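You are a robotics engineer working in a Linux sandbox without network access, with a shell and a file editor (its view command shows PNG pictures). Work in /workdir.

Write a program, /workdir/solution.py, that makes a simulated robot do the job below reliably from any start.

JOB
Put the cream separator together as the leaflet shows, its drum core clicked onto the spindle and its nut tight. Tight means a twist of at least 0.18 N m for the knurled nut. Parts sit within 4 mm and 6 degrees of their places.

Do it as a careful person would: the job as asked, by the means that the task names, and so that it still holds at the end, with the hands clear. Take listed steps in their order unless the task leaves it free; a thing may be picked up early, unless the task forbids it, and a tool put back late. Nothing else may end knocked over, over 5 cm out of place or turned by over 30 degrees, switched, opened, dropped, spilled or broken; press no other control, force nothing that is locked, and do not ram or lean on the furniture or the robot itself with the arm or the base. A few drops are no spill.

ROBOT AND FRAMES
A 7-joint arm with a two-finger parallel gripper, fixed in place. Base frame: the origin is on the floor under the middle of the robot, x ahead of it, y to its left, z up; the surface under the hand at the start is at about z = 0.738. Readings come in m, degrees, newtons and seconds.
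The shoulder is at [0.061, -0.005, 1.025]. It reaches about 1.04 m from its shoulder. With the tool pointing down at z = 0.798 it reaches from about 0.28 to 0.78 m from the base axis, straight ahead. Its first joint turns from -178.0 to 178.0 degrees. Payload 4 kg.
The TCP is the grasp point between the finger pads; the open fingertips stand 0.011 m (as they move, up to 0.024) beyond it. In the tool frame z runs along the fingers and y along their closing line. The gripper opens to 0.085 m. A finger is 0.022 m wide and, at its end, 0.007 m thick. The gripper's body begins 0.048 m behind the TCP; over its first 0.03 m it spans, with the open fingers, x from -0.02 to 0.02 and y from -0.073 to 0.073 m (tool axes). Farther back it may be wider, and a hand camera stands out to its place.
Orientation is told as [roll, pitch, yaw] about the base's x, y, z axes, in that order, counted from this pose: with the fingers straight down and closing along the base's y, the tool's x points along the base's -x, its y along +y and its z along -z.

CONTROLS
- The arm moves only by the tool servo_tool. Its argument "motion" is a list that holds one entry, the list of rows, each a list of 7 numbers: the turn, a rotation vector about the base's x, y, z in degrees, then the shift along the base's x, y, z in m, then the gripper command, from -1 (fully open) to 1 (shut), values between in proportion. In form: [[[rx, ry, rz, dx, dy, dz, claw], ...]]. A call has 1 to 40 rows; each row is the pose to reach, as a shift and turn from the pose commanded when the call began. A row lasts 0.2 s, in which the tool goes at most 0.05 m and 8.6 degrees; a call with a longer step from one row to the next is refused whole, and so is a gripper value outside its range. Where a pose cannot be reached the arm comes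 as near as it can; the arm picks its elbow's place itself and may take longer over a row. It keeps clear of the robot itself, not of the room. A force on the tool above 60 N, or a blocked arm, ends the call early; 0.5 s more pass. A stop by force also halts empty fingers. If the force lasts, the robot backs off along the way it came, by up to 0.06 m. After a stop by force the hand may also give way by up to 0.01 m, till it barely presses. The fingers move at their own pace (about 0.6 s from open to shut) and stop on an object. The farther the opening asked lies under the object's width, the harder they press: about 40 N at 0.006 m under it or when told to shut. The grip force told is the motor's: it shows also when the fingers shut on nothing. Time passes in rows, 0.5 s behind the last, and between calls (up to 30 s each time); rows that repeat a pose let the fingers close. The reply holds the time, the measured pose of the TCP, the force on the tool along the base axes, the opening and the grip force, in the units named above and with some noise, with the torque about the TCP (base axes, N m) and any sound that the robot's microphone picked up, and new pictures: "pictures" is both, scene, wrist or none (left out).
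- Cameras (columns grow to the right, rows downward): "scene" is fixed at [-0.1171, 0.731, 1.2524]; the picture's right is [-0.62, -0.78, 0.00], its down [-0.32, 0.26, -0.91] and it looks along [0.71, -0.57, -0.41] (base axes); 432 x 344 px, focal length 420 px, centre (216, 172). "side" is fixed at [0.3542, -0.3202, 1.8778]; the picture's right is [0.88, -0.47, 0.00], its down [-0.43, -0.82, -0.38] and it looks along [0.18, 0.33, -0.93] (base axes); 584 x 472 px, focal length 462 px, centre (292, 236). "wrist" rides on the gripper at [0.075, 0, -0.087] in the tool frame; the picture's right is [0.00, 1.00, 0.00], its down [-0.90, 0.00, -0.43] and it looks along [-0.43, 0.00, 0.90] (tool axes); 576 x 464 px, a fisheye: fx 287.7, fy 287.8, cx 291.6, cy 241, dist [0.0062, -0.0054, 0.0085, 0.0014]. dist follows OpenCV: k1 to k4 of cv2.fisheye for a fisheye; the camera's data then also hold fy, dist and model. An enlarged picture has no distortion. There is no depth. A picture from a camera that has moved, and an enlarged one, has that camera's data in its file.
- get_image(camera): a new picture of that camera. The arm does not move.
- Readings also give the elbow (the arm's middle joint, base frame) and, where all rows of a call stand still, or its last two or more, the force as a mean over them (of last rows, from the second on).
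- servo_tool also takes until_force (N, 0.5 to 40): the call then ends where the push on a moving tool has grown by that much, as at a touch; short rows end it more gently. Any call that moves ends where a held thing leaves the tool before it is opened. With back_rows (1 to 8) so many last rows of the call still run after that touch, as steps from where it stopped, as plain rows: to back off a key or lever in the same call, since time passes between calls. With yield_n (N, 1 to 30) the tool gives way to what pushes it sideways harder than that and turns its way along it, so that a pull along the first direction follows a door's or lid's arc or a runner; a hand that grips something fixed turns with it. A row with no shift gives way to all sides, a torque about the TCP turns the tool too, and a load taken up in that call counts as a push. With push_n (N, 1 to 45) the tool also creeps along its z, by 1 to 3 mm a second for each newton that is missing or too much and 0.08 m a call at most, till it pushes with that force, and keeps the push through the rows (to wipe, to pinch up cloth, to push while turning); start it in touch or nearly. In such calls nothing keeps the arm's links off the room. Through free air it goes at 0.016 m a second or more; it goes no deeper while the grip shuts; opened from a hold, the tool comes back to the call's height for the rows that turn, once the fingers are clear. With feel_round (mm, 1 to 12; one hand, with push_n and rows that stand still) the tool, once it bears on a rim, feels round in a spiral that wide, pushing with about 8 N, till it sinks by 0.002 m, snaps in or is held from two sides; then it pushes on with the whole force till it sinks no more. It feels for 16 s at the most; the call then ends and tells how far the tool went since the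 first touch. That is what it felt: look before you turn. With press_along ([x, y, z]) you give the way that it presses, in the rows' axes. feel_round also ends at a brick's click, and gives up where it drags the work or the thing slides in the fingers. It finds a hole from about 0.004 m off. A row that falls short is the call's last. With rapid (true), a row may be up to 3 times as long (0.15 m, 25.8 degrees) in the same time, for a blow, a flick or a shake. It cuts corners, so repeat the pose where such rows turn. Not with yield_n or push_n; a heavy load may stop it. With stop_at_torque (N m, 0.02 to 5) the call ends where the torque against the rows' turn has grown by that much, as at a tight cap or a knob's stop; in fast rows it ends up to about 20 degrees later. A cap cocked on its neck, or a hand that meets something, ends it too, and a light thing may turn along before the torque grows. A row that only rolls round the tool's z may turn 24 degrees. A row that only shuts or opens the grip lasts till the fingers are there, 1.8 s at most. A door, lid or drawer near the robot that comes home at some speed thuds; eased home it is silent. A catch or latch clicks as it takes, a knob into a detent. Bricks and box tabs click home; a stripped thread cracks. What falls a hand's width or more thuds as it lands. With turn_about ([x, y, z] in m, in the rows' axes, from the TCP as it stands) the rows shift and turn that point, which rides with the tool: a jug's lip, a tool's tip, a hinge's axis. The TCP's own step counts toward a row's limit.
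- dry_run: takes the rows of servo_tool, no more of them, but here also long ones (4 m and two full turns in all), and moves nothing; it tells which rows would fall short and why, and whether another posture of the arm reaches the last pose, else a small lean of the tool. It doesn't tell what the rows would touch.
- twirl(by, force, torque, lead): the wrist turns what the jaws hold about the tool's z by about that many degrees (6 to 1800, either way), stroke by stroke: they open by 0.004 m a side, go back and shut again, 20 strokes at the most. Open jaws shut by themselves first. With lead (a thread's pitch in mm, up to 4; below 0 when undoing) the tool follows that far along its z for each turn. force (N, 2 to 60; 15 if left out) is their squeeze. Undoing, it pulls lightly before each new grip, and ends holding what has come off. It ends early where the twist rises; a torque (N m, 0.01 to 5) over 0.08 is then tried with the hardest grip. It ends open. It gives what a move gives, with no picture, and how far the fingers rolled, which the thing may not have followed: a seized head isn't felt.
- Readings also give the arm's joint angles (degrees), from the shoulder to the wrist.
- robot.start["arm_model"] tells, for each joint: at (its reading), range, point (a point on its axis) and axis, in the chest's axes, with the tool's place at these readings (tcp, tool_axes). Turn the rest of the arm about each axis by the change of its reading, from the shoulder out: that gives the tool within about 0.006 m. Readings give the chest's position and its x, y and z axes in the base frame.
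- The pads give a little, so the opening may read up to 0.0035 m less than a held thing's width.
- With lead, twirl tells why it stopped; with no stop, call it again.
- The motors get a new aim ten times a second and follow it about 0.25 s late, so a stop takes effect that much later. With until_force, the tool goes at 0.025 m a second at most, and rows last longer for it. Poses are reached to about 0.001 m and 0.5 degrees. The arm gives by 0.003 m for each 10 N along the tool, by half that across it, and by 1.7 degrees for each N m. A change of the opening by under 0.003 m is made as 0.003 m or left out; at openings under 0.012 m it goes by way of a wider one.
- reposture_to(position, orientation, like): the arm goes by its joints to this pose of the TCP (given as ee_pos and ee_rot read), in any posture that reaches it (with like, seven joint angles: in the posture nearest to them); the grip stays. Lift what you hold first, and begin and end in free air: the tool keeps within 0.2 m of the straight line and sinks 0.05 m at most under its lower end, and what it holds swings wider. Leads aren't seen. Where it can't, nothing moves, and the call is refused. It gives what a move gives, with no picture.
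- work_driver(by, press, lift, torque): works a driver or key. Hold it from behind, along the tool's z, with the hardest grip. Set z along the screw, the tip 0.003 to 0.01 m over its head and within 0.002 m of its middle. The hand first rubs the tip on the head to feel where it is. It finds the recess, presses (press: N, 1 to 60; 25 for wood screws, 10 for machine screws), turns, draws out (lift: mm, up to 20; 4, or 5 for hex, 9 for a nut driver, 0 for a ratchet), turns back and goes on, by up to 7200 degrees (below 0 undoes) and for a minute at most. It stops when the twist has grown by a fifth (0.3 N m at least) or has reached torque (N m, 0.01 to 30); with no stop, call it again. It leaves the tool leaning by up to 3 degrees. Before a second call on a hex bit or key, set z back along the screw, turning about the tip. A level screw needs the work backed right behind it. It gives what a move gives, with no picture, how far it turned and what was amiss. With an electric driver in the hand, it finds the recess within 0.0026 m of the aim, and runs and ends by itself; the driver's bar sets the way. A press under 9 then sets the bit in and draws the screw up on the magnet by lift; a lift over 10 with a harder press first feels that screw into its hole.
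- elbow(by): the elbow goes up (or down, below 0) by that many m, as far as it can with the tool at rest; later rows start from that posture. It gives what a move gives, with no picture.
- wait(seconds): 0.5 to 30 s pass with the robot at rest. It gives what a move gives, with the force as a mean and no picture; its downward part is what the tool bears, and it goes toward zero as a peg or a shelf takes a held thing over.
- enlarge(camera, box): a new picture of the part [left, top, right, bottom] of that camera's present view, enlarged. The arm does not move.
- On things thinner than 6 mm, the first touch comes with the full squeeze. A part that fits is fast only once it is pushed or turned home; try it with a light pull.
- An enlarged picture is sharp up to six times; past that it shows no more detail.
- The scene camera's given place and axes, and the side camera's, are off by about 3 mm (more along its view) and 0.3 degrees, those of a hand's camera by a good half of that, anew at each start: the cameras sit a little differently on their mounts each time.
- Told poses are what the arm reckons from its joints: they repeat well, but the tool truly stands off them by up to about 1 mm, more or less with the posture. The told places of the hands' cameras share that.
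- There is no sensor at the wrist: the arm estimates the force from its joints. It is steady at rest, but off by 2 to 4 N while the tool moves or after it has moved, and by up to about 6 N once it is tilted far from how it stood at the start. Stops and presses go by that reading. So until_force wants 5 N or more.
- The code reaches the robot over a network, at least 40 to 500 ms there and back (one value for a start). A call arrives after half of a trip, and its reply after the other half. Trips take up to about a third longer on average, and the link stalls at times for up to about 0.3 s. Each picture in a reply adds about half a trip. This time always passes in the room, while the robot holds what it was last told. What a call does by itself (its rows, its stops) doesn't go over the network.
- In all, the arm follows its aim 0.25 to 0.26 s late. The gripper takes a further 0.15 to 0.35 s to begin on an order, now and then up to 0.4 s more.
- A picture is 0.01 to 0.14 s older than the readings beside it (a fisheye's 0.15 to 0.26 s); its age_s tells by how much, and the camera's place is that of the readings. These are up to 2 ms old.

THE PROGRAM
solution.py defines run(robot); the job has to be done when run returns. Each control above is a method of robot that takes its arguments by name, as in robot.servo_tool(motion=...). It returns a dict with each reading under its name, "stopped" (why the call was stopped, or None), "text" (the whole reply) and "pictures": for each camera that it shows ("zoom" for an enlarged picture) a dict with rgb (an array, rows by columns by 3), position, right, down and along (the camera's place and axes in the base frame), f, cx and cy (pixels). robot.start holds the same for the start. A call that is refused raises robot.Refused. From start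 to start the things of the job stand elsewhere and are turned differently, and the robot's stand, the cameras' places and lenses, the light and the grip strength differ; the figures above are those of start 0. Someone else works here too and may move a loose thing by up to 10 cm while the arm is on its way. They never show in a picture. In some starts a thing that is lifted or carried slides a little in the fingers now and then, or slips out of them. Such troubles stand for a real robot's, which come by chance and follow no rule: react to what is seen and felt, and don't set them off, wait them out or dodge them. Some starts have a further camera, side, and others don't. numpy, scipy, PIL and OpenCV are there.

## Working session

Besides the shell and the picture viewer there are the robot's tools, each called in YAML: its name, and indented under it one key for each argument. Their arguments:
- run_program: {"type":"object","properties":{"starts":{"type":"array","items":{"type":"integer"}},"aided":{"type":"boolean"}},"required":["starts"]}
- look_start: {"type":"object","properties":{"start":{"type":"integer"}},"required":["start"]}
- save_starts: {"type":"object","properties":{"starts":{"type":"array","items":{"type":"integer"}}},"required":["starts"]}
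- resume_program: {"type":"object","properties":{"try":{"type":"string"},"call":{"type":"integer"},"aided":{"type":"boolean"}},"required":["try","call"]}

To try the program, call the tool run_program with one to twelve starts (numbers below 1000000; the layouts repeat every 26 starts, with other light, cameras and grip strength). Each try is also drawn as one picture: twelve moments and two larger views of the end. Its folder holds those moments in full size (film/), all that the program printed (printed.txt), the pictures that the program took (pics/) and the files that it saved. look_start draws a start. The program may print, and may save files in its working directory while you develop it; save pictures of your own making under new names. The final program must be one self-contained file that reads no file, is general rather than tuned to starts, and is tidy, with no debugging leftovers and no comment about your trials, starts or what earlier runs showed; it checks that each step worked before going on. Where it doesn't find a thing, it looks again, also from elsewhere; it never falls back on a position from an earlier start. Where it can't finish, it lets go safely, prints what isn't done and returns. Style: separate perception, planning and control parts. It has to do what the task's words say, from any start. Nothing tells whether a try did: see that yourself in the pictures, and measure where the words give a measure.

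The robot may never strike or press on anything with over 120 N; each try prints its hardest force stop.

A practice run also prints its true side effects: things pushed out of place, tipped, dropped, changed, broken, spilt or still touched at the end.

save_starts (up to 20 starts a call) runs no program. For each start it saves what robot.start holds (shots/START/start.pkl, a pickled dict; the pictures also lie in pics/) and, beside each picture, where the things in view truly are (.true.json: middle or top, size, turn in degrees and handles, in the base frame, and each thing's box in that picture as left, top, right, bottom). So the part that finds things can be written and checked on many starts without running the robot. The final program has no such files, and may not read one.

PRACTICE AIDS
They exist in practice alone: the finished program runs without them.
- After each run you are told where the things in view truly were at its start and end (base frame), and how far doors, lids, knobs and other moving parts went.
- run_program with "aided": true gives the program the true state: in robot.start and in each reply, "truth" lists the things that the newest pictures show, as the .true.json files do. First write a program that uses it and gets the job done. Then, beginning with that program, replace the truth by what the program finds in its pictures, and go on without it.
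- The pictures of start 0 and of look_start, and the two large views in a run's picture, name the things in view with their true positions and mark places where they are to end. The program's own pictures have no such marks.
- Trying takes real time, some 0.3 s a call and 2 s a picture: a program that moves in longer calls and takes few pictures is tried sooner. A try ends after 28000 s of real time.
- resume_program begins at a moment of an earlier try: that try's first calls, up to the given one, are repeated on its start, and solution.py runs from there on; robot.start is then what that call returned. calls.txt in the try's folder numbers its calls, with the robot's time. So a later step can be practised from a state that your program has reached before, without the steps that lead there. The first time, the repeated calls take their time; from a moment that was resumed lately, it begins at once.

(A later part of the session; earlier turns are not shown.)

```bash
cd /workdir && cat src/c_perception.py
```

```text
# ----------------------------------------------------------------------------------------------
# Perception
# ----------------------------------------------------------------------------------------------

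SHIFTS, TURNS = np.eye(6)[:3], np.eye(6)[3:]


def colour_share(rgb, colour):
    """How much each colour value is of the named hue, from 0 to 1, whatever its brightness."""
    red, green, blue = np.moveaxis(rgb / (rgb.max(-1, keepdims=True) + 8.0), -1, 0)
    if colour == "blue":
        amount = np.minimum(blue - red - 0.15, 2 * (blue - green) + 0.2)
    elif colour == "yellow":
        amount = np.minimum(np.minimum(red, green) - blue - 0.2, red - blue - 0.35)
    else:
        amount = red - np.maximum(green, blue) - 0.35
    return np.clip(amount / 0.2, 0, 1).astype(np.float32)


class Lens:
    """Maps points in a camera's own frame to pixels."""

    def __init__(self, picture):
        self.focal = np.array([picture["f"], picture.get("fy", picture["f"])])
        self.centre = np.array([picture["cx"], picture["cy"]]) - 0.5
        self.fisheye = picture["dist"] if picture.get("model") == "fisheye" else None
        self.size = np.array(picture["rgb"].shape[1::-1])

    def __call__(self, points):
        across, depth = points[..., :2], points[..., 2:]
        if self.fisheye is None:
            return self.centre + self.focal * across / np.maximum(depth, 5 * MM)
        off_axis = np.hypot(across[..., :1], across[..., 1:]) + 1e-9
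        angle = np.arctan2(off_axis, depth)
        bent = angle * np.polyval([*self.fisheye[::-1], 1], angle ** 2)
        return self.centre + self.focal * across * bent / off_axis


class View:
    """One picture of the hand camera. mount is the camera's true pose in its told frame."""

    def __init__(self, picture, opening, mount):
        left, _, right = np.linalg.svd(
            np.column_stack([picture["right"], picture["down"], picture["along"]]))
        self.told = Pose(picture["position"], left @ right)
        self.camera = self.told * mount
        self.lens = Lens(picture)
        self.rgb = picture["rgb"].astype(np.float32)
        self.tones = np.sqrt(self.rgb * 110 / np.percentile(self.rgb, 60).clip(50, 200) + 10)
        self.clear = self._clear_of_hand(opening, CAMERA * mount)
        self._fields = {}

    def _clear_of_hand(self, opening, camera):
        clear = np.ones(self.rgb.shape[:2], np.uint8)
        if self.lens.fisheye is not None:
            clear = cv2.circle(0 * clear, self.lens.centre.astype(int).tolist(),
                               int(1.08 * self.lens.focal[0]), 1, -1)
        for block in (*finger_blocks(opening), PALM):
            grown = Block(block.low / MM - 1, block.high / MM + 1)
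            pixels = self.lens(camera.local(grown.corners)).astype(np.int32)
            cv2.fillConvexPoly(clear, cv2.convexHull(pixels), 0)
        return clear

    def project(self, points):
        return self.lens(self.camera.local(points))

    def pixel_size(self, point):
        """What one pixel spans at that point."""
        across = self.camera.R[:, 0] * MM
        return MM / np.linalg.norm(self.project(point + across) - self.project(point))

    @staticmethod
    def sample(image, pixels):
        grid = np.asarray(pixels, np.float32).reshape(len(pixels), -1, 2)
        values = cv2.remap(image, grid, None, cv2.INTER_LINEAR) if len(grid) else image[:0]
        return values.reshape(pixels.shape[:-1] + image.shape[2:])

    def shows(self, points):
        return self.sample(self.clear, self.project(points)) > 0

    def field(self, blur):
        blur = round(2 * blur) / 2
        if blur not in self._fields:
            self._fields[blur] = edge_field(self.tones, blur) * self.clear[..., None]
        return self._fields[blur]


def edge_field(tones, blur, faint=0.5):
    """Cosine and sine of twice the gradient's angle, near zero where the gradient is faint."""
    smooth = cv2.GaussianBlur(tones, (0, 0), blur)
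    gx, gy = (cv2.Sobel(smooth, -1, *order, scale=blur * 0.3) for order in ((1, 0), (0, 1)))
    xx, yy, xy = (np.einsum("ijk,ijk->ij", a, b) for a, b in ((gx, gx), (gy, gy), (gx, gy)))
    return np.dstack([xx - yy, 2 * xy]) / (xx + yy + faint ** 2)[..., None]


def motion_rates(view, points, about):
    """How the points' pixels move with a small shift and turn: an array of (point, 2, 6)."""
    pixels = view.project(points)
    by_shift = np.stack([view.project(points + 1e-5 * axis) - pixels for axis in (X, Y, Z)], -1)
    by_shift /= 1e-5
    return np.concatenate([by_shift, np.cross((points - about)[:, None], by_shift)], -1)


class Trace:
    """A thing's outline laid over one view, and the edges that the picture has near it."""

    def __init__(self, thing, view, others=()):
        points, directions = thing.outline(view.camera.p, others)
        shown = view.shows(points)
        self.view = view
        self.points = thing.pose.local(points[shown])
        self.directions = directions[shown] @ thing.pose.R
        self.pixel = view.pixel_size(thing.middle)
        self.lay(thing)

    def lay(self, thing):
        points = thing.pose(self.points)
        self.pixels = self.view.project(points)
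        self.rates = motion_rates(self.view, points, thing.middle)
        along = unit(np.einsum("nij,nj->ni", self.rates[..., :3], self.directions @ thing.pose.R.T))
        self.normals = along[:, ::-1] * [1, -1]
        self.slopes = np.einsum("ni,nij->nj", self.normals, self.rates) * self.pixel

    def votes(self, steps, spacing):
        """For each trial step, how well the picture's edges line up with the moved outline."""
        some = slice(None, None, 1 + len(self.points) // 250)
        pixels = self.pixels[some] + np.einsum("nij,sj->sni", self.rates[some], steps)
        found = View.sample(self.view.field(max(1.0, 0.4 * spacing / self.pixel)), pixels)
        nx, ny = self.normals[some].T
        agreement = found[..., 0] * (nx * nx - ny * ny) + found[..., 1] * 2 * nx * ny
        return agreement.mean(1) * len(self.points)

    def gaps(self, span):
        """For each outline point, the way along its normal to an edge: infinite if none is near."""
        reach = int(np.ceil(span / self.pixel)) + 2
        offsets = np.arange(-reach - 3, reach + 4)
        pixels = self.pixels[:, None] + offsets[:, None] * self.normals[:, None]
        aside = 1.5 * self.normals[:, None, ::-1] * [1, -1]
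        left, mid, right = (View.sample(self.view.tones, pixels + k * aside) for k in (-1, 0, 1))
        line = (left + mid + right) / 3
        across = np.linalg.norm(line[:, 4:] + line[:, 3:-1] - line[:, 1:-3] - line[:, :-4], axis=-1)
        along = 2 * np.linalg.norm(right - left, axis=-1)[:, 3:-3]
        before, strength, after = across[:, :-2], across[:, 1:-1], across[:, 2:]
        peak = (strength >= before) & (strength > after) & (strength > np.maximum(0.7, 1.5 * along))
        places = offsets[3:-3] + 0.5 * (after - before) / (2 * strength - before - after + 1e-6)
        places = np.where(peak, places * self.pixel, np.inf)
        worth = np.sqrt(strength) * np.exp(-(places / max(span, 2 * self.pixel)) ** 2 * 2)
        return places[np.arange(len(places)), worth.argmax(1)]

    def equations(self, span):
        """Weighted linear equations for the step that brings the outline onto the edges."""
        gaps = self.gaps(span)
        near = np.isfinite(gaps)
        weights = 1 / (1 + (gaps[near] / max(0.4 * span, 0.7 * self.pixel)) ** 2)
        weights /= max(self.pixel, 0.2 * MM)
        return self.slopes[near] * weights[:, None], gaps[near] * weights

    def hits(self):
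        limit = max(0.4 * MM, 0.8 * self.pixel)
        return np.abs(self.gaps(limit)) < limit


def lay_over(thing, views, others=()):
    traces = [Trace(thing, view, others) for view in views]
    return [trace for trace in traces if len(trace.points) > 20]


def settle(thing, traces, freedoms):
    """Moves the thing, in the ways that it is free to move, until its outline lies on the edges."""
    for span in (1.2 * MM, 1.2 * MM, 0.8 * MM, 0.8 * MM, 0.5 * MM, 0.5 * MM):
        for trace in traces:
            trace.lay(thing)
        slopes, gaps = (np.concatenate(column)
                        for column in zip(*(trace.equations(span) for trace in traces)))
        slopes = slopes @ freedoms.T
        damping = freedoms @ np.diag([1 / MM] * 3 + [1 / 0.03] * 3) ** 2 @ freedoms.T
        step = np.linalg.solve(slopes.T @ slopes + damping, slopes.T @ gaps) @ freedoms
        thing = Thing(thing.shape, thing.pose.nudged(step, thing.middle))
    for trace in traces:
        trace.lay(thing)
    thing.match = float(np.concatenate([trace.hits() for trace in traces]).mean())
    return thing


def fit(guess, views, freedoms, search=(), others=(), finest=MM):
    """The pose near a guess that matches the views best.

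    search lists the motions, each as long as it may be, that are combed through first.
    """
    traces = lay_over(guess, views, others)
    if not traces:
        return Thing(guess.shape, guess.pose)
    if not len(search):
        return settle(guess, traces, freedoms)
    search = np.array(search)
    travel = np.max([np.percentile(np.abs(trace.slopes @ search.T), 90, axis=0)
                     for trace in traces], axis=0)
    spacing = finest
    while np.prod(2 * np.ceil(travel / spacing) + 1) > 10000:
        spacing *= 1.2
    halves = np.ceil(travel / spacing).astype(int).clip(1)
    cells = np.array(list(itertools.product(*(range(-half, half + 1) for half in halves))))
    search = search / halves[:, None]
    votes = sum(trace.votes(cells @ search, spacing) for trace in traces)
    fits = []
    for _ in range(3):
        cell = cells[votes.argmax()]
        start = Thing(guess.shape, guess.pose.nudged(cell @ search, guess.middle))
        fits.append(fit(start, views, freedoms, search, others, spacing / 2) if spacing > 1.5 * MM
                    else settle(start, traces, freedoms))
        votes[np.abs(cells - cell).max(1) < 2] = -np.inf
    return fit(max(fits, key=lambda thing: thing.match), views, freedoms, others=others)
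```

```bash
cd /workdir && cat src/d_search.py
```

```text
class Chart:
    """Wide views merged into maps of the work area as seen from above."""

    CELL = 1.5 * MM
    ORIGIN = np.array([-0.3, -0.8])
    SIZE = (1200, 960)

    def __init__(self, views):
        self.views = views
        self._rims = {}

    @classmethod
    def cells(cls, points):
        return (np.asarray(points)[..., :2] - cls.ORIGIN) / cls.CELL

    @classmethod
    def read(cls, image, points):
        """A map's values under the points."""
        cells = np.clip(np.rint(cls.cells(points))[..., ::-1], 0, np.array(cls.SIZE) - 1)
        return image[tuple(np.moveaxis(cells.astype(int), -1, 0))]

    @classmethod
    def disc(cls, radius):
        return cv2.getStructuringElement(cv2.MORPH_ELLIPSE, (2 * round(radius / cls.CELL) + 1,) * 2)

    def layers(self, height):
        """Each view redrawn onto the level at that height: its window, pixels and weights."""
        for view in self.views:
            middle = (self.cells(view.camera.p) // 8).astype(int)[::-1]
            low, high = (np.clip(8 * (middle + half), 0, self.SIZE) for half in (-40, 40))
            rows, columns = np.mgrid[low[0]:high[0]:8, low[1]:high[1]:8] + 3.5
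            points = np.dstack([columns * self.CELL + self.ORIGIN[0],
                                rows * self.CELL + self.ORIGIN[1], 0 * rows + height])
            steepness = unit(view.camera.p - points)[..., 2:] ** 4
            coarse = np.dstack([view.project(points), steepness]).astype(np.float32)
            fine = cv2.resize(coarse, None, fx=8, fy=8)
            weights = fine[..., 2] * View.sample(view.clear, fine[..., :2])
            yield view, np.s_[low[0]:high[0], low[1]:high[1]], fine[..., :2], weights

    def merged(self, height, measure, depth):
        total, weight = np.zeros((*self.SIZE, depth), np.float32), np.zeros(self.SIZE, np.float32)
        for view, window, pixels, weights in self.layers(height):
            total[window] += np.atleast_3d(measure(view, pixels)) * weights[..., None]
            weight[window] += weights
        return total / (weight[..., None] + 0.3)

    def colour(self, height, colour):
        return self.merged(
            height, lambda view, at: View.sample(colour_share(view.rgb, colour), at), 1)[..., 0]

    def circles(self, height, radii):
        """How well circles of these radii round each cell lie on edges."""
        if height not in self._rims:
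            self._rims[height] = self.merged(
                height, lambda view, at: edge_field(View.sample(view.tones, at), 0.6, 1.0), 2)
        half = int(max(radii) / self.CELL) + 3
        rows, columns = np.mgrid[-half:half + 1, -half:half + 1]
        ring = sum(np.exp(-(np.hypot(rows, columns) - radius / self.CELL) ** 2) / radius
                   for radius in radii)
        angle = 2 * np.arctan2(rows, columns)
        return sum(cv2.filter2D(self._rims[height][..., k], -1, ring * wave(angle) / ring.sum())
                   for k, wave in enumerate((np.cos, np.sin)))

    def bare(self, table):
        """Where the table top itself shows: there, and only there, two views share its grain."""
        grains = []
        for view, window, pixels, weights in self.layers(table):
            grey = np.log(View.sample(view.tones, pixels).sum(-1) + 1)
            grain = cv2.GaussianBlur(grey, (0, 0), 0.8)
            grain -= cv2.medianBlur(cv2.medianBlur(grain, 5), 5)
            grains.append(np.zeros(self.SIZE, np.float32))
            grains[-1][window] = np.tanh(grain / 0.008) * (weights > 0.1)
        bare = np.zeros(self.SIZE, np.uint8)
        for a, b in itertools.combinations(grains, 2):
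            bare |= cv2.blur(a * b, (15, 15)) > 0.31
        return bare

    def table_top(self, table, things):
        """Where the table is bare, or covered by one of the things."""
        top = self.bare(table)
        for thing in things:
            cv2.fillConvexPoly(top, cv2.convexHull(self.cells(thing.points).astype(np.int32)), 1)
        _, labels, stats, _ = cv2.connectedComponentsWithStats(cv2.dilate(top, self.disc(3 * MM)))
        top[stats[labels, cv2.CC_STAT_AREA] * self.CELL ** 2 < 0.01] = 0
        for operation in (cv2.MORPH_CLOSE, cv2.MORPH_OPEN):
            top = cv2.morphologyEx(top, operation, self.disc(15 * MM))
        return top

    @classmethod
    def beyond(cls, top):
        """What isn't table top and lies past the table's near edge: anything may stand there."""
        fan = dict(center=tuple(cls.cells(SHOULDER)), maxRadius=900)
        rays = cv2.warpPolar(top, (900, 2000), flags=cv2.WARP_FILL_OUTLIERS, **fan)
        past = cv2.warpPolar(np.maximum.accumulate(rays, axis=1), cls.SIZE[::-1],
                             flags=cv2.WARP_FILL_OUTLIERS | cv2.WARP_INVERSE_MAP, **fan)
        return cv2.morphologyEx(past & ~top, cv2.MORPH_OPEN, cls.disc(15 * MM))

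    def peaks(self, scores, count):
        """The best places of a map, and their scores."""
        scores = scores.copy()
        for _ in range(count):
            _, score, _, cell = cv2.minMaxLoc(scores)
            yield self.ORIGIN + np.array(cell) * self.CELL, score
            cv2.circle(scores, cell, 10, -1, -1)


def best_views(views, point, count=3):
    showing = [view for view in views if view.shows(point[None])[0]]
    return sorted(showing, key=lambda view: np.linalg.norm(view.camera.p - point))[:count]


def colour_at(views, points, colour):
    """The share of that colour at the points, as a mean over the views that show each."""
    shown = np.array([view.shows(points) for view in views])
    shares = [colour_share(View.sample(view.rgb, view.project(points)), colour) for view in views]
    return np.sum(shares * shown, axis=0) / np.maximum(shown.sum(0), 1)


def swept(pose, probes):
    """The probes, turned about the pose's axis degree by degree."""
    return np.array([pose(probes @ turn(Z, angle).T) for angle in range(360)])


def patch_middle(values, width):
    """The angle at which a patch of that many degrees stands out most from what lies beside it."""
    apart = np.abs(wrap(np.arange(360)[:, None] - np.arange(360))) - width / 2
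    contrast = -np.sign(apart) * np.clip(1 - np.abs(apart) / 12, 0, 1) @ values / 12
    return np.argmax(contrast), contrast.max()


def face_housing(view, housing):
    """Turns the housing's x axis to the middle of its dark label."""
    probes = np.array([(74.1, 0, 21), (73.5, 0, 32.5), (72.6, 0, 46.5)]) * MM
    points = swept(housing.pose, probes)
    facing = unit(points - housing.pose.p)[..., :2] @ unit((view.camera.p - housing.pose.p)[:2])
    darkness = -np.log(View.sample(view.rgb, view.project(points))[..., 0] + 10)
    darkness -= np.percentile(darkness[facing > 0.3], 15)
    angle, contrast = patch_middle((darkness * (facing > 0.3)).mean(1), 80)
    return Thing(HOUSING, housing.pose * Pose(R=turn(Z, angle)), contrast)


def aim_tube(views, spout):
    """Turns a spout's x axis to its tube."""
    points = swept(spout.pose, SPOUT_TUBE.pose(np.arange(15, 60, 5)[:, None] * MM * Z))
    angle, _ = patch_middle(colour_at(views, points, spout.shape.colour).mean(1), 10)
    return Thing(spout.shape, spout.pose * Pose(R=turn(Z, angle)))


def colouring(thing, views):
    """How much of a thing shows its own colour; 1 for things that have none."""
    if thing.shape.colour is None or not views:
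        return 1.0
    around = (thing.shape.points[::3, None] + 1.2 * MM * np.vstack([np.eye(3), -np.eye(3)])[None]
              - MM * Z).reshape(-1, 3)
    inside = around[thing.shape.distance(around) < -0.4 * MM]
    return float(colour_at(views, thing.pose(inside), thing.shape.colour).mean())


def on_table(thing, table):
    """The same thing, raised or lowered until it rests on the table."""
    return Thing(thing.shape, thing.pose.shifted((table - thing.points[:, 2].min()) * Z))


def fit_on_table(guess, views, reach, others=()):
    """Fits a thing that rests on the table: it can only shift and turn on it."""
    search = list(SHIFTS[:2] * reach)
    if guess.shape.period is None and guess.pose.tilt < 1:
        return fit(guess, views, SHIFTS[:2], search, others)
    freedoms = np.vstack([SHIFTS[:2], TURNS[2]])
    if SPOUT_TUBE in guess.shape.solids:
        guess = aim_tube(views, fit(guess, views, SHIFTS[:2], search, others))
        return fit(guess, views, freedoms, [TURNS[2] * 0.04], others)
    yaws = range(0, 180, 30) if guess.pose.tilt < 1 else [0]
    return max((fit(Thing(guess.shape, guess.pose.turned(turn(Z, yaw), guess.middle)), views,
                    freedoms, [*search, TURNS[2] * 0.25], others) for yaw in yaws),
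               key=lambda thing: thing.match)


def spot_housing(views, table):
    """Finds the motor housing; its foot tells the table's height."""
    chart, (height, radii), fits = Chart(views), HOUSING.signature, []
    for level in table + np.arange(-12, 13, 6) * MM:
        for place, _ in chart.peaks(chart.circles(level + height * MM, np.array(radii) * MM), 2):
            guess = Thing(HOUSING, Pose([*place, level]))
            showing = best_views(views, guess.middle)
            if len(showing) > 1:
                fits.append(fit(guess, showing, SHIFTS, SHIFTS * 4 * MM, finest=1.5 * MM))
    return max(fits, key=lambda thing: thing.match, default=None)


def stopper_guesses(chart, table):
    """Red patches at the height of a standing stopper's handle, and of a lying one's."""
    handle = 88 * MM * Z
    for attitude, yaws in ((np.eye(3), range(0, 180, 20)), (turn(X, 93), range(0, 360, 10))):
        level = on_table(Thing(STOPPER, Pose(R=attitude)), table).pose(handle)[2]
        red = chart.colour(level, "red")
        patches = cv2.GaussianBlur(red, (0, 0), 3.5) - cv2.GaussianBlur(red, (0, 0), 12)
        for place, score in chart.peaks(patches, 8):
            middle = np.append(place, level)
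            views = best_views(chart.views, middle)
            things = [Thing(STOPPER, Pose(middle, turn(Z, yaw) @ attitude) * Pose(-handle))
                      for yaw in yaws]
            if score > 0.12:
                yield max(things, key=lambda thing: colouring(thing, views)), min(score, 0.3)


def guesses(shape, chart, table):
    if shape is STOPPER:
        yield from stopper_guesses(chart, table)
        return
    height, radii = shape.signature
    for place, score in chart.peaks(chart.circles(table + height * MM, np.array(radii) * MM), 8):
        if score > 0.1:
            yield Thing(shape, Pose([*place, table])), score


def overlaps(thing, others):
    return any(level_distance(thing.middle, other.middle) < 0.7 * other.shape.radius
               or np.mean(other.distance(thing.points) < -2 * MM) > 0.05 for other in others)


def spot(shape, chart, table, known):
    """The things of that shape on the table apart from the known ones, the likeliest first."""
    found = []
    for guess, score in guesses(shape, chart, table):
        views = best_views(chart.views, guess.middle)
        if views and not overlaps(guess, known):
            thing = fit_on_table(guess, views, 3 * MM, known)
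            thing.match = (thing.match + score) / 2 * min(1.0, 2 * colouring(thing, views))
            found.append(thing)
    return sorted(found, key=lambda thing: -thing.match)


def take_stock(chart, table, shapes, fixed):
    """Finds as many of the shapes on the table as it can. The plainest to see go first, so that
    their rims aren't taken for those of the others."""
    found = []
    for shape in (HOPPER, MILK_SPOUT, CREAM_SPOUT, CHAMBER, FLOAT, HOOD, STAND, DISC, NUT, CORE,
                  STOPPER):
        for thing in spot(shape, chart, table, fixed + found) if shape in shapes else ():
            missing = shapes.count(shape) - [other.shape for other in found].count(shape)
            if missing and thing.match > 0.28 and not overlaps(thing, found):
                found.append(thing)
    return found


def fit_again(thing, view, others):
    """Fits a resting thing once more in a close view: it keeps its height and its tilt."""
    if thing.shape.period is None and thing.pose.tilt < 10:
        return fit(thing, [view], SHIFTS[:2], SHIFTS[:2] * 5 * MM, others)
    freedoms = np.vstack([SHIFTS[:2], TURNS[2]])
    return fit(thing, [view], freedoms, freedoms * [[5 * MM], [5 * MM], [0.08]], others)


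def swivel(thing, axis, through):
    """A thing's turn about an axis through a point, as a motion."""
    return np.r_[np.cross(axis, thing.middle - through), axis]


def fit_in_hand(guess, hand, view):
    """Fits a held thing. Between the pads it can slide two ways and pivot; it rolls but little."""
    pinch, closing = hand(0.016 * Z), hand.R[:, 1]
    pivot = swivel(guess, closing, pinch)
    roll = swivel(guess, unit(np.cross(closing, guess.pose.R[:, 2])), pinch)
    freedoms = np.eye(6) if guess.shape.period == 360 else np.vstack([SHIFTS, pivot, roll])
    along_x, _, along_z = hand.R.T @ SHIFTS
    search = np.array([along_x * 3 * MM, along_z * 4 * MM, pivot * 0.06])
    thing = fit(guess, [view], freedoms, [*search, roll * 0.03], finest=0.9 * MM)
    if thing.match < 0.7:
        wider = fit(guess, [view], freedoms, search * [[4], [4], [7]])
        wider = fit(wider, [view], freedoms, [*search / 2, roll * 0.05], finest=0.9 * MM)
        thing = max(thing, wider, key=lambda thing: thing.match)
    return thing


def fit_freely(guess, views, others):
    """Fits a thing that may be shifted, tilted and turned a little."""
    thing = fit(guess, views, np.eye(6), SHIFTS * 5 * MM, others)
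    if thing.match < 0.7:
        tilted = fit(guess, views, np.eye(6), [*SHIFTS * 5 * MM, *TURNS[:2] * 0.1], others)
        thing = max(thing, tilted, key=lambda thing: thing.match)
    if SPOUT_TUBE in guess.shape.solids:
        return fit(aim_tube(views, thing), views, np.eye(6), [TURNS[2] * 0.04], others)
    if guess.shape.period:
        return fit(thing, views, np.eye(6), [TURNS[2] * np.pi / 2], others)
    return thing


def calibrate(housing, views, pad_view):
    """How the camera sits on its mount, and where the housing stands.

    views show the housing, which is fixed, from several sides; pad_view shows the open fingers.
    """
    rows = [np.hstack([np.diag([1 / 0.002] * 3 + [1 / 0.003] * 3), np.zeros((6, 3))])]
    values = [np.zeros(6)]

    def note(view, seen, known=None):
        point = view.camera.local(seen)
        sight = view.told.R @ unit(point)
        weight = (np.eye(3) - 0.6 * np.outer(sight, sight)) / (0.3 * MM)
        by_turn = view.told.R @ np.cross(np.eye(3), point).T
        rows.append(weight @ np.hstack([view.told.R, by_turn, -np.eye(3) * (known is None)]))
        values.append(weight @ ((0 if known is None else known) - view.told(point)))

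    hand = pad_view.told * CAMERA.inverse()
    pad_view.clear[:] = 1
    search = pad_view.told.R.T @ SHIFTS * np.array([[5], [5], [10]]) * MM
    pads = fit(Thing(OPEN_PADS, hand), [pad_view], SHIFTS, search, finest=0.6 * MM)
    if pads.match > 0.7:
        note(pad_view, pads.pose.p, hand.p)
    rim = HOUSING.signature[0] * MM * Z
    sightings = [fit(housing, [view], SHIFTS, SHIFTS * 7 * MM) for view in views]
    seen = [(view, thing) for view, thing in zip(views, sightings) if thing.match > 0.35]
    for view, thing in seen:
        note(view, thing.pose(rim))
    solution = np.linalg.lstsq(np.vstack(rows), np.concatenate(values), rcond=None)[0]
    mount = Pose().nudged(solution[:6], np.zeros(3))
    return mount, Thing(HOUSING, Pose(solution[6:] - rim), len(seen) / len(views))
```

```bash
cd /workdir && cat src/e_planning.py
```

```text
# ----------------------------------------------------------------------------------------------
# Planning
# ----------------------------------------------------------------------------------------------

UPPER_ARM, FOREARM, WRIST_TO_TCP = 0.421, 0.314, 0.31
FINGERS_DOWN = np.diag([1.0, -1.0, -1.0])


def hand_axes(heading, lean=0.0, roll=0.0):
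    """Fingers down and the camera toward the heading; a lean points the fingers that way too."""
    return turn(Z, heading) @ turn(X, roll) @ turn(Y, -lean) @ FINGERS_DOWN


def arm_coordinates(hand):
    """Radius, bearing, height, twist of the wrist and tilt: the arm moves simply along these."""
    toward, tilt = bearing(hand.p), swing(-Z, hand.R[:, 2])
    twist = wrap(heading_of(tilt.T @ hand.R[:, 0]) - toward)
    return np.array([level_distance(hand.p, SHOULDER), toward, hand.p[2], twist,
                     *turn(Z, -toward) @ Rotation.from_matrix(tilt).as_rotvec()])


def hand_at(coordinates):
    radius, toward, height, twist = coordinates[:4]
    tilt = Rotation.from_rotvec(turn(Z, toward) @ coordinates[4:]).as_matrix()
    return Pose(polar(radius, toward, height), tilt @ hand_axes(toward + twist))


def between(start, end, shares):
    """Hand poses on the way from start to end, never twisting through the wrist's stop."""
    a, b = arm_coordinates(start), arm_coordinates(end)
    return [hand_at(a + share * (b - a)) for share in shares]


def in_reach(hand, spare=0.015):
    """Whether the arm, with its elbow up, holds that pose with its joints clear of their stops."""
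    wrist = hand.p - WRIST_TO_TCP * hand.R[:, 2] - SHOULDER
    stretch = np.linalg.norm(wrist)
    if not 0.27 < stretch < UPPER_ARM + FOREARM - spare or np.hypot(*wrist[:2]) < 0.15:
        return False
    hinge = unit(np.cross(wrist, Z))
    rise = np.arccos((UPPER_ARM ** 2 + stretch ** 2 - FOREARM ** 2) / (2 * UPPER_ARM * stretch))
    forearm = unit(wrist - UPPER_ARM * turn(hinge, np.degrees(rise)) @ unit(wrist))
    bend = angle_between(forearm, hand.R[:, 2])
    twist = angle_between(np.cross(hand.R[:, 2], forearm), hand.R[:, 1])
    return 8 < bend < 110 and twist < 160 and abs(arm_coordinates(hand)[3]) < 160


def viewpoint(point, distance, heading, lean, slant):
    """The hand pose from which the camera sees a point, looking slant degrees along the heading."""
    axes = hand_axes(heading, lean)
    eye = point + distance * turn(Z, heading) @ turn(Y, -slant) @ Z
    return Pose(eye - axes @ CAMERA.p, axes)


@dataclass
class Hold:
    """A way to pinch a part, in mm: the radius and height of the place, the part's width there,
    and the height under which the fingertips would meet the part."""

    radius: float
    height: float
    width: float
    floor: float
    slope: float = 0.0
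    angles: tuple = range(0, 360, 15)
    play: float = 7.0  # the gap between each pad and the part as the hand comes and goes
    cost: float = 0.0


OFF_THE_TUBE = range(-45, 226, 15)
HOLDS = {
    CORE: [Hold(0, 74, 19.2, 60)],
    DISC: [Hold(0, 25.5, 30, 21.3)],
    HOOD: [Hold(0, 64.5, 32, 60.3)],
    NUT: [Hold(0, 6.5, 34, 1.8)],
    MILK_SPOUT: [Hold(64, 22, 5, 12, play=5, angles=OFF_THE_TUBE)],
    CREAM_SPOUT: [Hold(64, 22, 5, 12, play=5, angles=OFF_THE_TUBE)],
    CHAMBER: [Hold(0, 56, 76, 45), Hold(36, 60, 4, 49, cost=3)],
    FLOAT: [Hold(0, 20, 14, 14, play=5.5)],
    HOPPER: [Hold(79.5, 63, 3, 48, slope=14)],
    STOPPER: [Hold(0, 88, 11.2, 78, angles=(0, 180)), Hold(0, 88, 30.8, 78, angles=(90, 270))],
}
LEANS = (0, 10, -10, 20, -20, 30, -30, 38, 45, -45, 52, 60, -60)
HOVER = 0.022
LOW_LIFT = 0.012
UNKNOWN_HEIGHT = 0.29


@dataclass
class Grip:
    """The hand's pose in a part's frame, and the openings on the part and clear of it."""

    hand: Pose
    width: float
    opening: float
    cost: float


def grips(thing, table):
    """All the grips on a thing that rests on the table, whether or not there is room for them."""
    upright = thing.pose.tilt < 30
    for hold in HOLDS[thing.shape]:
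        width, depth = hold.width * MM, (hold.height - hold.floor) * MM
        opening = min(width + 2 * hold.play * MM, FULL_OPENING)
        floor = thing.pose(hold.floor * MM * Z)[2] if upright else table + 1.8 * MM
        corners = np.array([(x, 0, fingertip(width)) for x in (-11 * MM, 11 * MM)])
        sides = (0, 180) if hold.radius else (0,)
        for angle, side, lean in itertools.product(hold.angles, sides, LEANS):
            frame = thing.pose * Pose(R=turn(Z, angle))
            wall = frame * Pose(np.array([0, hold.radius, hold.height]) * MM, turn(X, -hold.slope))
            axes = wall.R @ hand_axes(side, lean)
            toward_low_corner = np.clip(-axes[2, 0] / 0.3, -1, 1) * max(10 * MM - depth, 0)
            hand = Pose(wall.p, axes) * Pose([-toward_low_corner, 0, depth - fingertip(width)])
            hand = hand.shifted(max(floor - hand(corners)[:, 2].min(), 0)
                                * (wall.R[:, 2] if upright else Z))
            yield Grip(thing.pose.inverse() * hand, width, opening, hold.cost + abs(lean) / 12)


@functools.lru_cache(maxsize=None)
def hand_skin(opening):
    """Points on the hand, and the least gap that each has to keep: the pads may come closest."""
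    fingers = finger_blocks(opening)
    skins = [(block.skin(spacing), gap) for blocks, spacing, gap in (
        (fingers[:2], 4 * MM, 0.3 * MM), (fingers[2:], 8 * MM, 2 * MM),
        ([PALM, *WRIST_BLOCKS], 12 * MM, 6 * MM)) for block in blocks]
    return (np.vstack([points for points, _ in skins]),
            np.concatenate([np.full(len(points), gap) for points, gap in skins]))


def alike(thing):
    """The thing in each of the poses in which it looks the same."""
    return [Thing(thing.shape, thing.pose * Pose(R=turn(Z, angle)))
            for angle in np.arange(0, 360, thing.shape.period or 15)]


def hover(thing, grip):
    """The pose straight over a grip at which the fingertips are clear of the thing."""
    hand = thing.pose * grip.hand
    return hand.shifted((thing.top + HOVER - hand(hand_skin(grip.opening)[0])[:, 2].min()) * Z)


def gap_to(things, points, least=0.0):
    """By how much the points are farther from the things than they have to be."""
    gaps = np.ones(len(points))
    for thing in things:
        near = np.linalg.norm(points - thing.middle, axis=1) < thing.shape.size + 0.03
        gaps[near] = np.minimum(gaps[near], thing.distance(points[near]))
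    return np.min(gaps - least)


def skyline(things, margin):
    """A map of the height of the things within a margin of each cell."""
    heights = np.zeros(Chart.SIZE, np.float32)
    for thing in things:
        points = thing.pose(thing.shape.fine_points)
        columns, rows = np.rint(Chart.cells(points)).astype(int).T
        np.maximum.at(heights, (rows % Chart.SIZE[0], columns % Chart.SIZE[1]), points[:, 2])
    return cv2.dilate(heights, Chart.disc(margin))


def twist_cost(hand):
    return (arm_coordinates(hand)[3] / 120) ** 2


@dataclass
class Transfer:
    """How to take a thing to a goal. aside is the level way by which it is first drawn out from
    under or beside something."""

    grip: Grip
    aside: np.ndarray
    goal: Thing
    cost: float


class Bench:
    """What is known of the workplace: the stack built so far, the loose things, the table top."""

    def __init__(self, housing):
        self.housing = housing
        self.table = housing.pose.p[2]
        self.stack = [housing]
        self.loose = []
        self.top = np.zeros(Chart.SIZE, np.uint8)
        self.from_edge = self.from_unknown = None

    def widen_top(self, top):
        self.top = self.top | top
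        self.from_edge = -signed_distance(self.top) * Chart.CELL
        self.from_unknown = signed_distance(Chart.beyond(self.top)) * Chart.CELL

    def after(self, seats):
        """The bench as it will be once those seats are filled."""
        later = copy.copy(self)
        later.stack = self.stack + seats
        later.loose = [thing for thing in self.loose
                       if all(thing.shape is not seat.shape for seat in seats)]
        return later

    def others(self, thing=None):
        return [other for other in self.loose + self.stack if other is not thing]

    def on_stack(self, thing):
        return level_distance(thing.pose.p, self.housing.pose.p) < 0.03

    def rise_over(self, goal):
        """How far over its goal a part is brought before it is let down."""
        top = max(thing.top for thing in self.stack) if self.on_stack(goal) else self.table
        return top + HOVER - goal.points[:, 2].min()

    def crowding(self, things, points, least=0.0):
        """The cost of coming near the things or the unknown: infinite where one is touched."""
        gap = gap_to(things, points, least)
        low = points[points[:, 2] < self.table + UNKNOWN_HEIGHT]
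        unknown = Chart.read(self.from_unknown, low).min(initial=1.0)
        if gap < 0:
            return np.inf
        return 4 * max(1 - gap / 0.016, 0) ** 3 + 4 * max(1 - unknown / 0.025, 0) ** 2

    def cost_at(self, thing, grip, rise):
        """How awkward a grip is, with the way so far up from it: infinite if it can't be done."""
        hand = thing.pose * grip.hand
        if not (in_reach(hand) and in_reach(hand.shifted(rise * Z))):
            return np.inf
        skin, least = hand_skin(grip.opening)
        points = hand(skin)
        if np.min(points[:, 2] - least) < self.table or gap_to(self.stack, points, least) < 0:
            return np.inf
        beside = [other for other in self.others(thing)
                  if not (self.on_stack(thing) and other in self.stack)]
        return self.crowding(beside, points, least) + twist_cost(hand) + (not in_reach(hand, 0.03))

    def landing(self, goal, grip, limit=np.inf):
        """The cost of setting a part down in that grip, and the goal as it is best turned."""
        best, rise = None, self.rise_over(goal)
        for turned in sorted(alike(goal), key=lambda thing: twist_cost(thing.pose * grip.hand)):
            if twist_cost(turned.pose * grip.hand) < limit:
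                cost = self.cost_at(turned, grip, rise)
                limit, best = (cost, turned) if cost < limit else (limit, best)
        return limit, best

    def ways_out(self, thing, rising):
        """The level ways that a thing can be drawn before it goes up, each with its cost."""
        away, others = heading_of(thing.middle - self.housing.pose.p), self.others(thing)
        if self.on_stack(thing):
            return [(0.0, np.zeros(3))]
        ways = [(rising(thing.points), np.zeros(3))]
        for length, angle in itertools.product((0.02, 0.045, 0.08), range(-90, 91, 30)):
            aside = length * turn(Z, away + angle)[:, 0]
            swept_points = [thing.points + LOW_LIFT * Z + share * aside for share in (0.4, 0.7, 1)]
            worse = self.crowding(others, np.vstack(swept_points)) - self.crowding([], thing.points)
            ways.append((0.8 + 8 * length + max(worse, 0) + rising(swept_points[-1]), aside))
        return sorted(ways, key=lambda way: way[0])[:8]

    def transfer(self, thing, goal):
        """The best way to take a thing to a goal in one grip, or None."""
        others = self.others(thing)
        skylines = [(cost, skyline(others, margin * MM))
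                    for cost, margin in ((np.inf, 3), (2.5, 7), (1.0, 16))]

        def rising(points):
            return 0.0 if self.on_stack(thing) else sum(
                cost for cost, tops in skylines if np.any(Chart.read(tops, points) > points[:, 2]))

        best, ways = Transfer(None, None, None, np.inf), self.ways_out(thing, rising)
        for grip in sorted(grips(thing, self.table), key=lambda grip: grip.cost):
            if grip.cost + ways[0][0] >= best.cost:
                break
            hand, (skin, least) = thing.pose * grip.hand, hand_skin(grip.opening)
            points, up = hand(skin), hover(thing, grip).p - hand.p
            taking = grip.cost + self.cost_at(thing, grip, up[2])
            if taking + ways[0][0] >= best.cost or gap_to([thing], points, least) < 0:
                continue
            setting, turned = self.landing(goal, grip, best.cost - taking - ways[0][0])
            for cost, aside in ways if turned else ():
                cost += taking + setting + rising(points + aside)
                if aside.any() and cost < best.cost:
                    cost += max(self.crowding(others, points + aside / 2 + lift, least)
                                for lift in (LOW_LIFT * Z, up))
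                if cost < best.cost and in_reach(hand.shifted(up + aside)):
                    best = Transfer(grip, aside, turned, cost)
        return best if best.grip else None

    def free_places(self, thing, seats):
        """The thing standing at roomy places on the table, the handiest first. They are clear of
        all that will be built on the seats."""
        taken = (skyline(self.others(thing) + seats, 3 * MM) > 0).astype(np.uint8)
        room = np.minimum(signed_distance(taken) * Chart.CELL, self.from_edge)
        places = []
        for radius, toward in itertools.product(np.arange(0.36, 0.66, 0.025), range(-90, 140, 3)):
            place = polar(radius, toward, self.table)
            from_stack = level_distance(place, self.housing.pose.p)
            if Chart.read(room, place) < thing.shape.radius + 0.01 or from_stack < 0.15:
                continue
            for yaw in (0, 60, -60, 120, -120) if thing.shape.period else (0,):
                axes = turn(Z, thing.pose.yaw + toward - bearing(thing.middle) + yaw)
                placed = Thing(thing.shape, Pose(place, axes))
                gap = Chart.read(room, placed.points).min()
                if gap > 0.012:
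                    places.append((level_distance(place, thing.middle) + abs(yaw) / 2000
                                   - 8 * min(gap, 0.06) - 2 * min(from_stack, 0.24), placed))
        return [placed for _, placed in sorted(places, key=lambda place: place[0])]

    def stopover(self, thing, seats):
        """The best way to stand a thing where it is easy to take again, or None."""
        plans = (self.transfer(thing, place) for place in self.free_places(thing, seats)[:24:3])
        return min(itertools.islice(filter(None, plans), 3),
                   key=lambda plan: plan.cost, default=None)

    def route(self, start, end, skin):
        """Hand poses from start to end: up, over all that stands between, and down.

        skin holds points on the hand and its load, in the tool frame.
        """
        safe = np.maximum(skyline(self.others(), 14 * MM), self.table + STOPPER.height) + 0.02
        safe[self.from_unknown < -8 * MM] = self.table + UNKNOWN_HEIGHT
        shares, routes = np.linspace(0, 1, 61), []
        for inward in (0, 0.06, 0.12, 0.2, 0.28):
            way = np.linspace(arm_coordinates(start), arm_coordinates(end), len(shares))
            way[:, 0] -= inward * (1 - (2 * shares - 1) ** 4)
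            needed = way[:, 2] + [np.max(Chart.read(safe, points) - points[:, 2], initial=0)
                                  for points in (hand_at(place)(skin) for place in way)]
            way[:, 2] = np.minimum(np.maximum.accumulate(needed),
                                   np.maximum.accumulate(needed[::-1])[::-1])
            way[:, 2] = np.max(way[:, 2] - 0.4 * np.abs(shares[:, None] - shares), axis=1)
            poses = [start, *map(hand_at, way), end]
            length = sum(np.linalg.norm(b.p - a.p) for a, b in zip(poses, poses[1:]))
            routes.append((length + sum(not in_reach(pose, 0.005) for pose in poses), poses[1:]))
        return min(routes, key=lambda route: route[0])[1]
```

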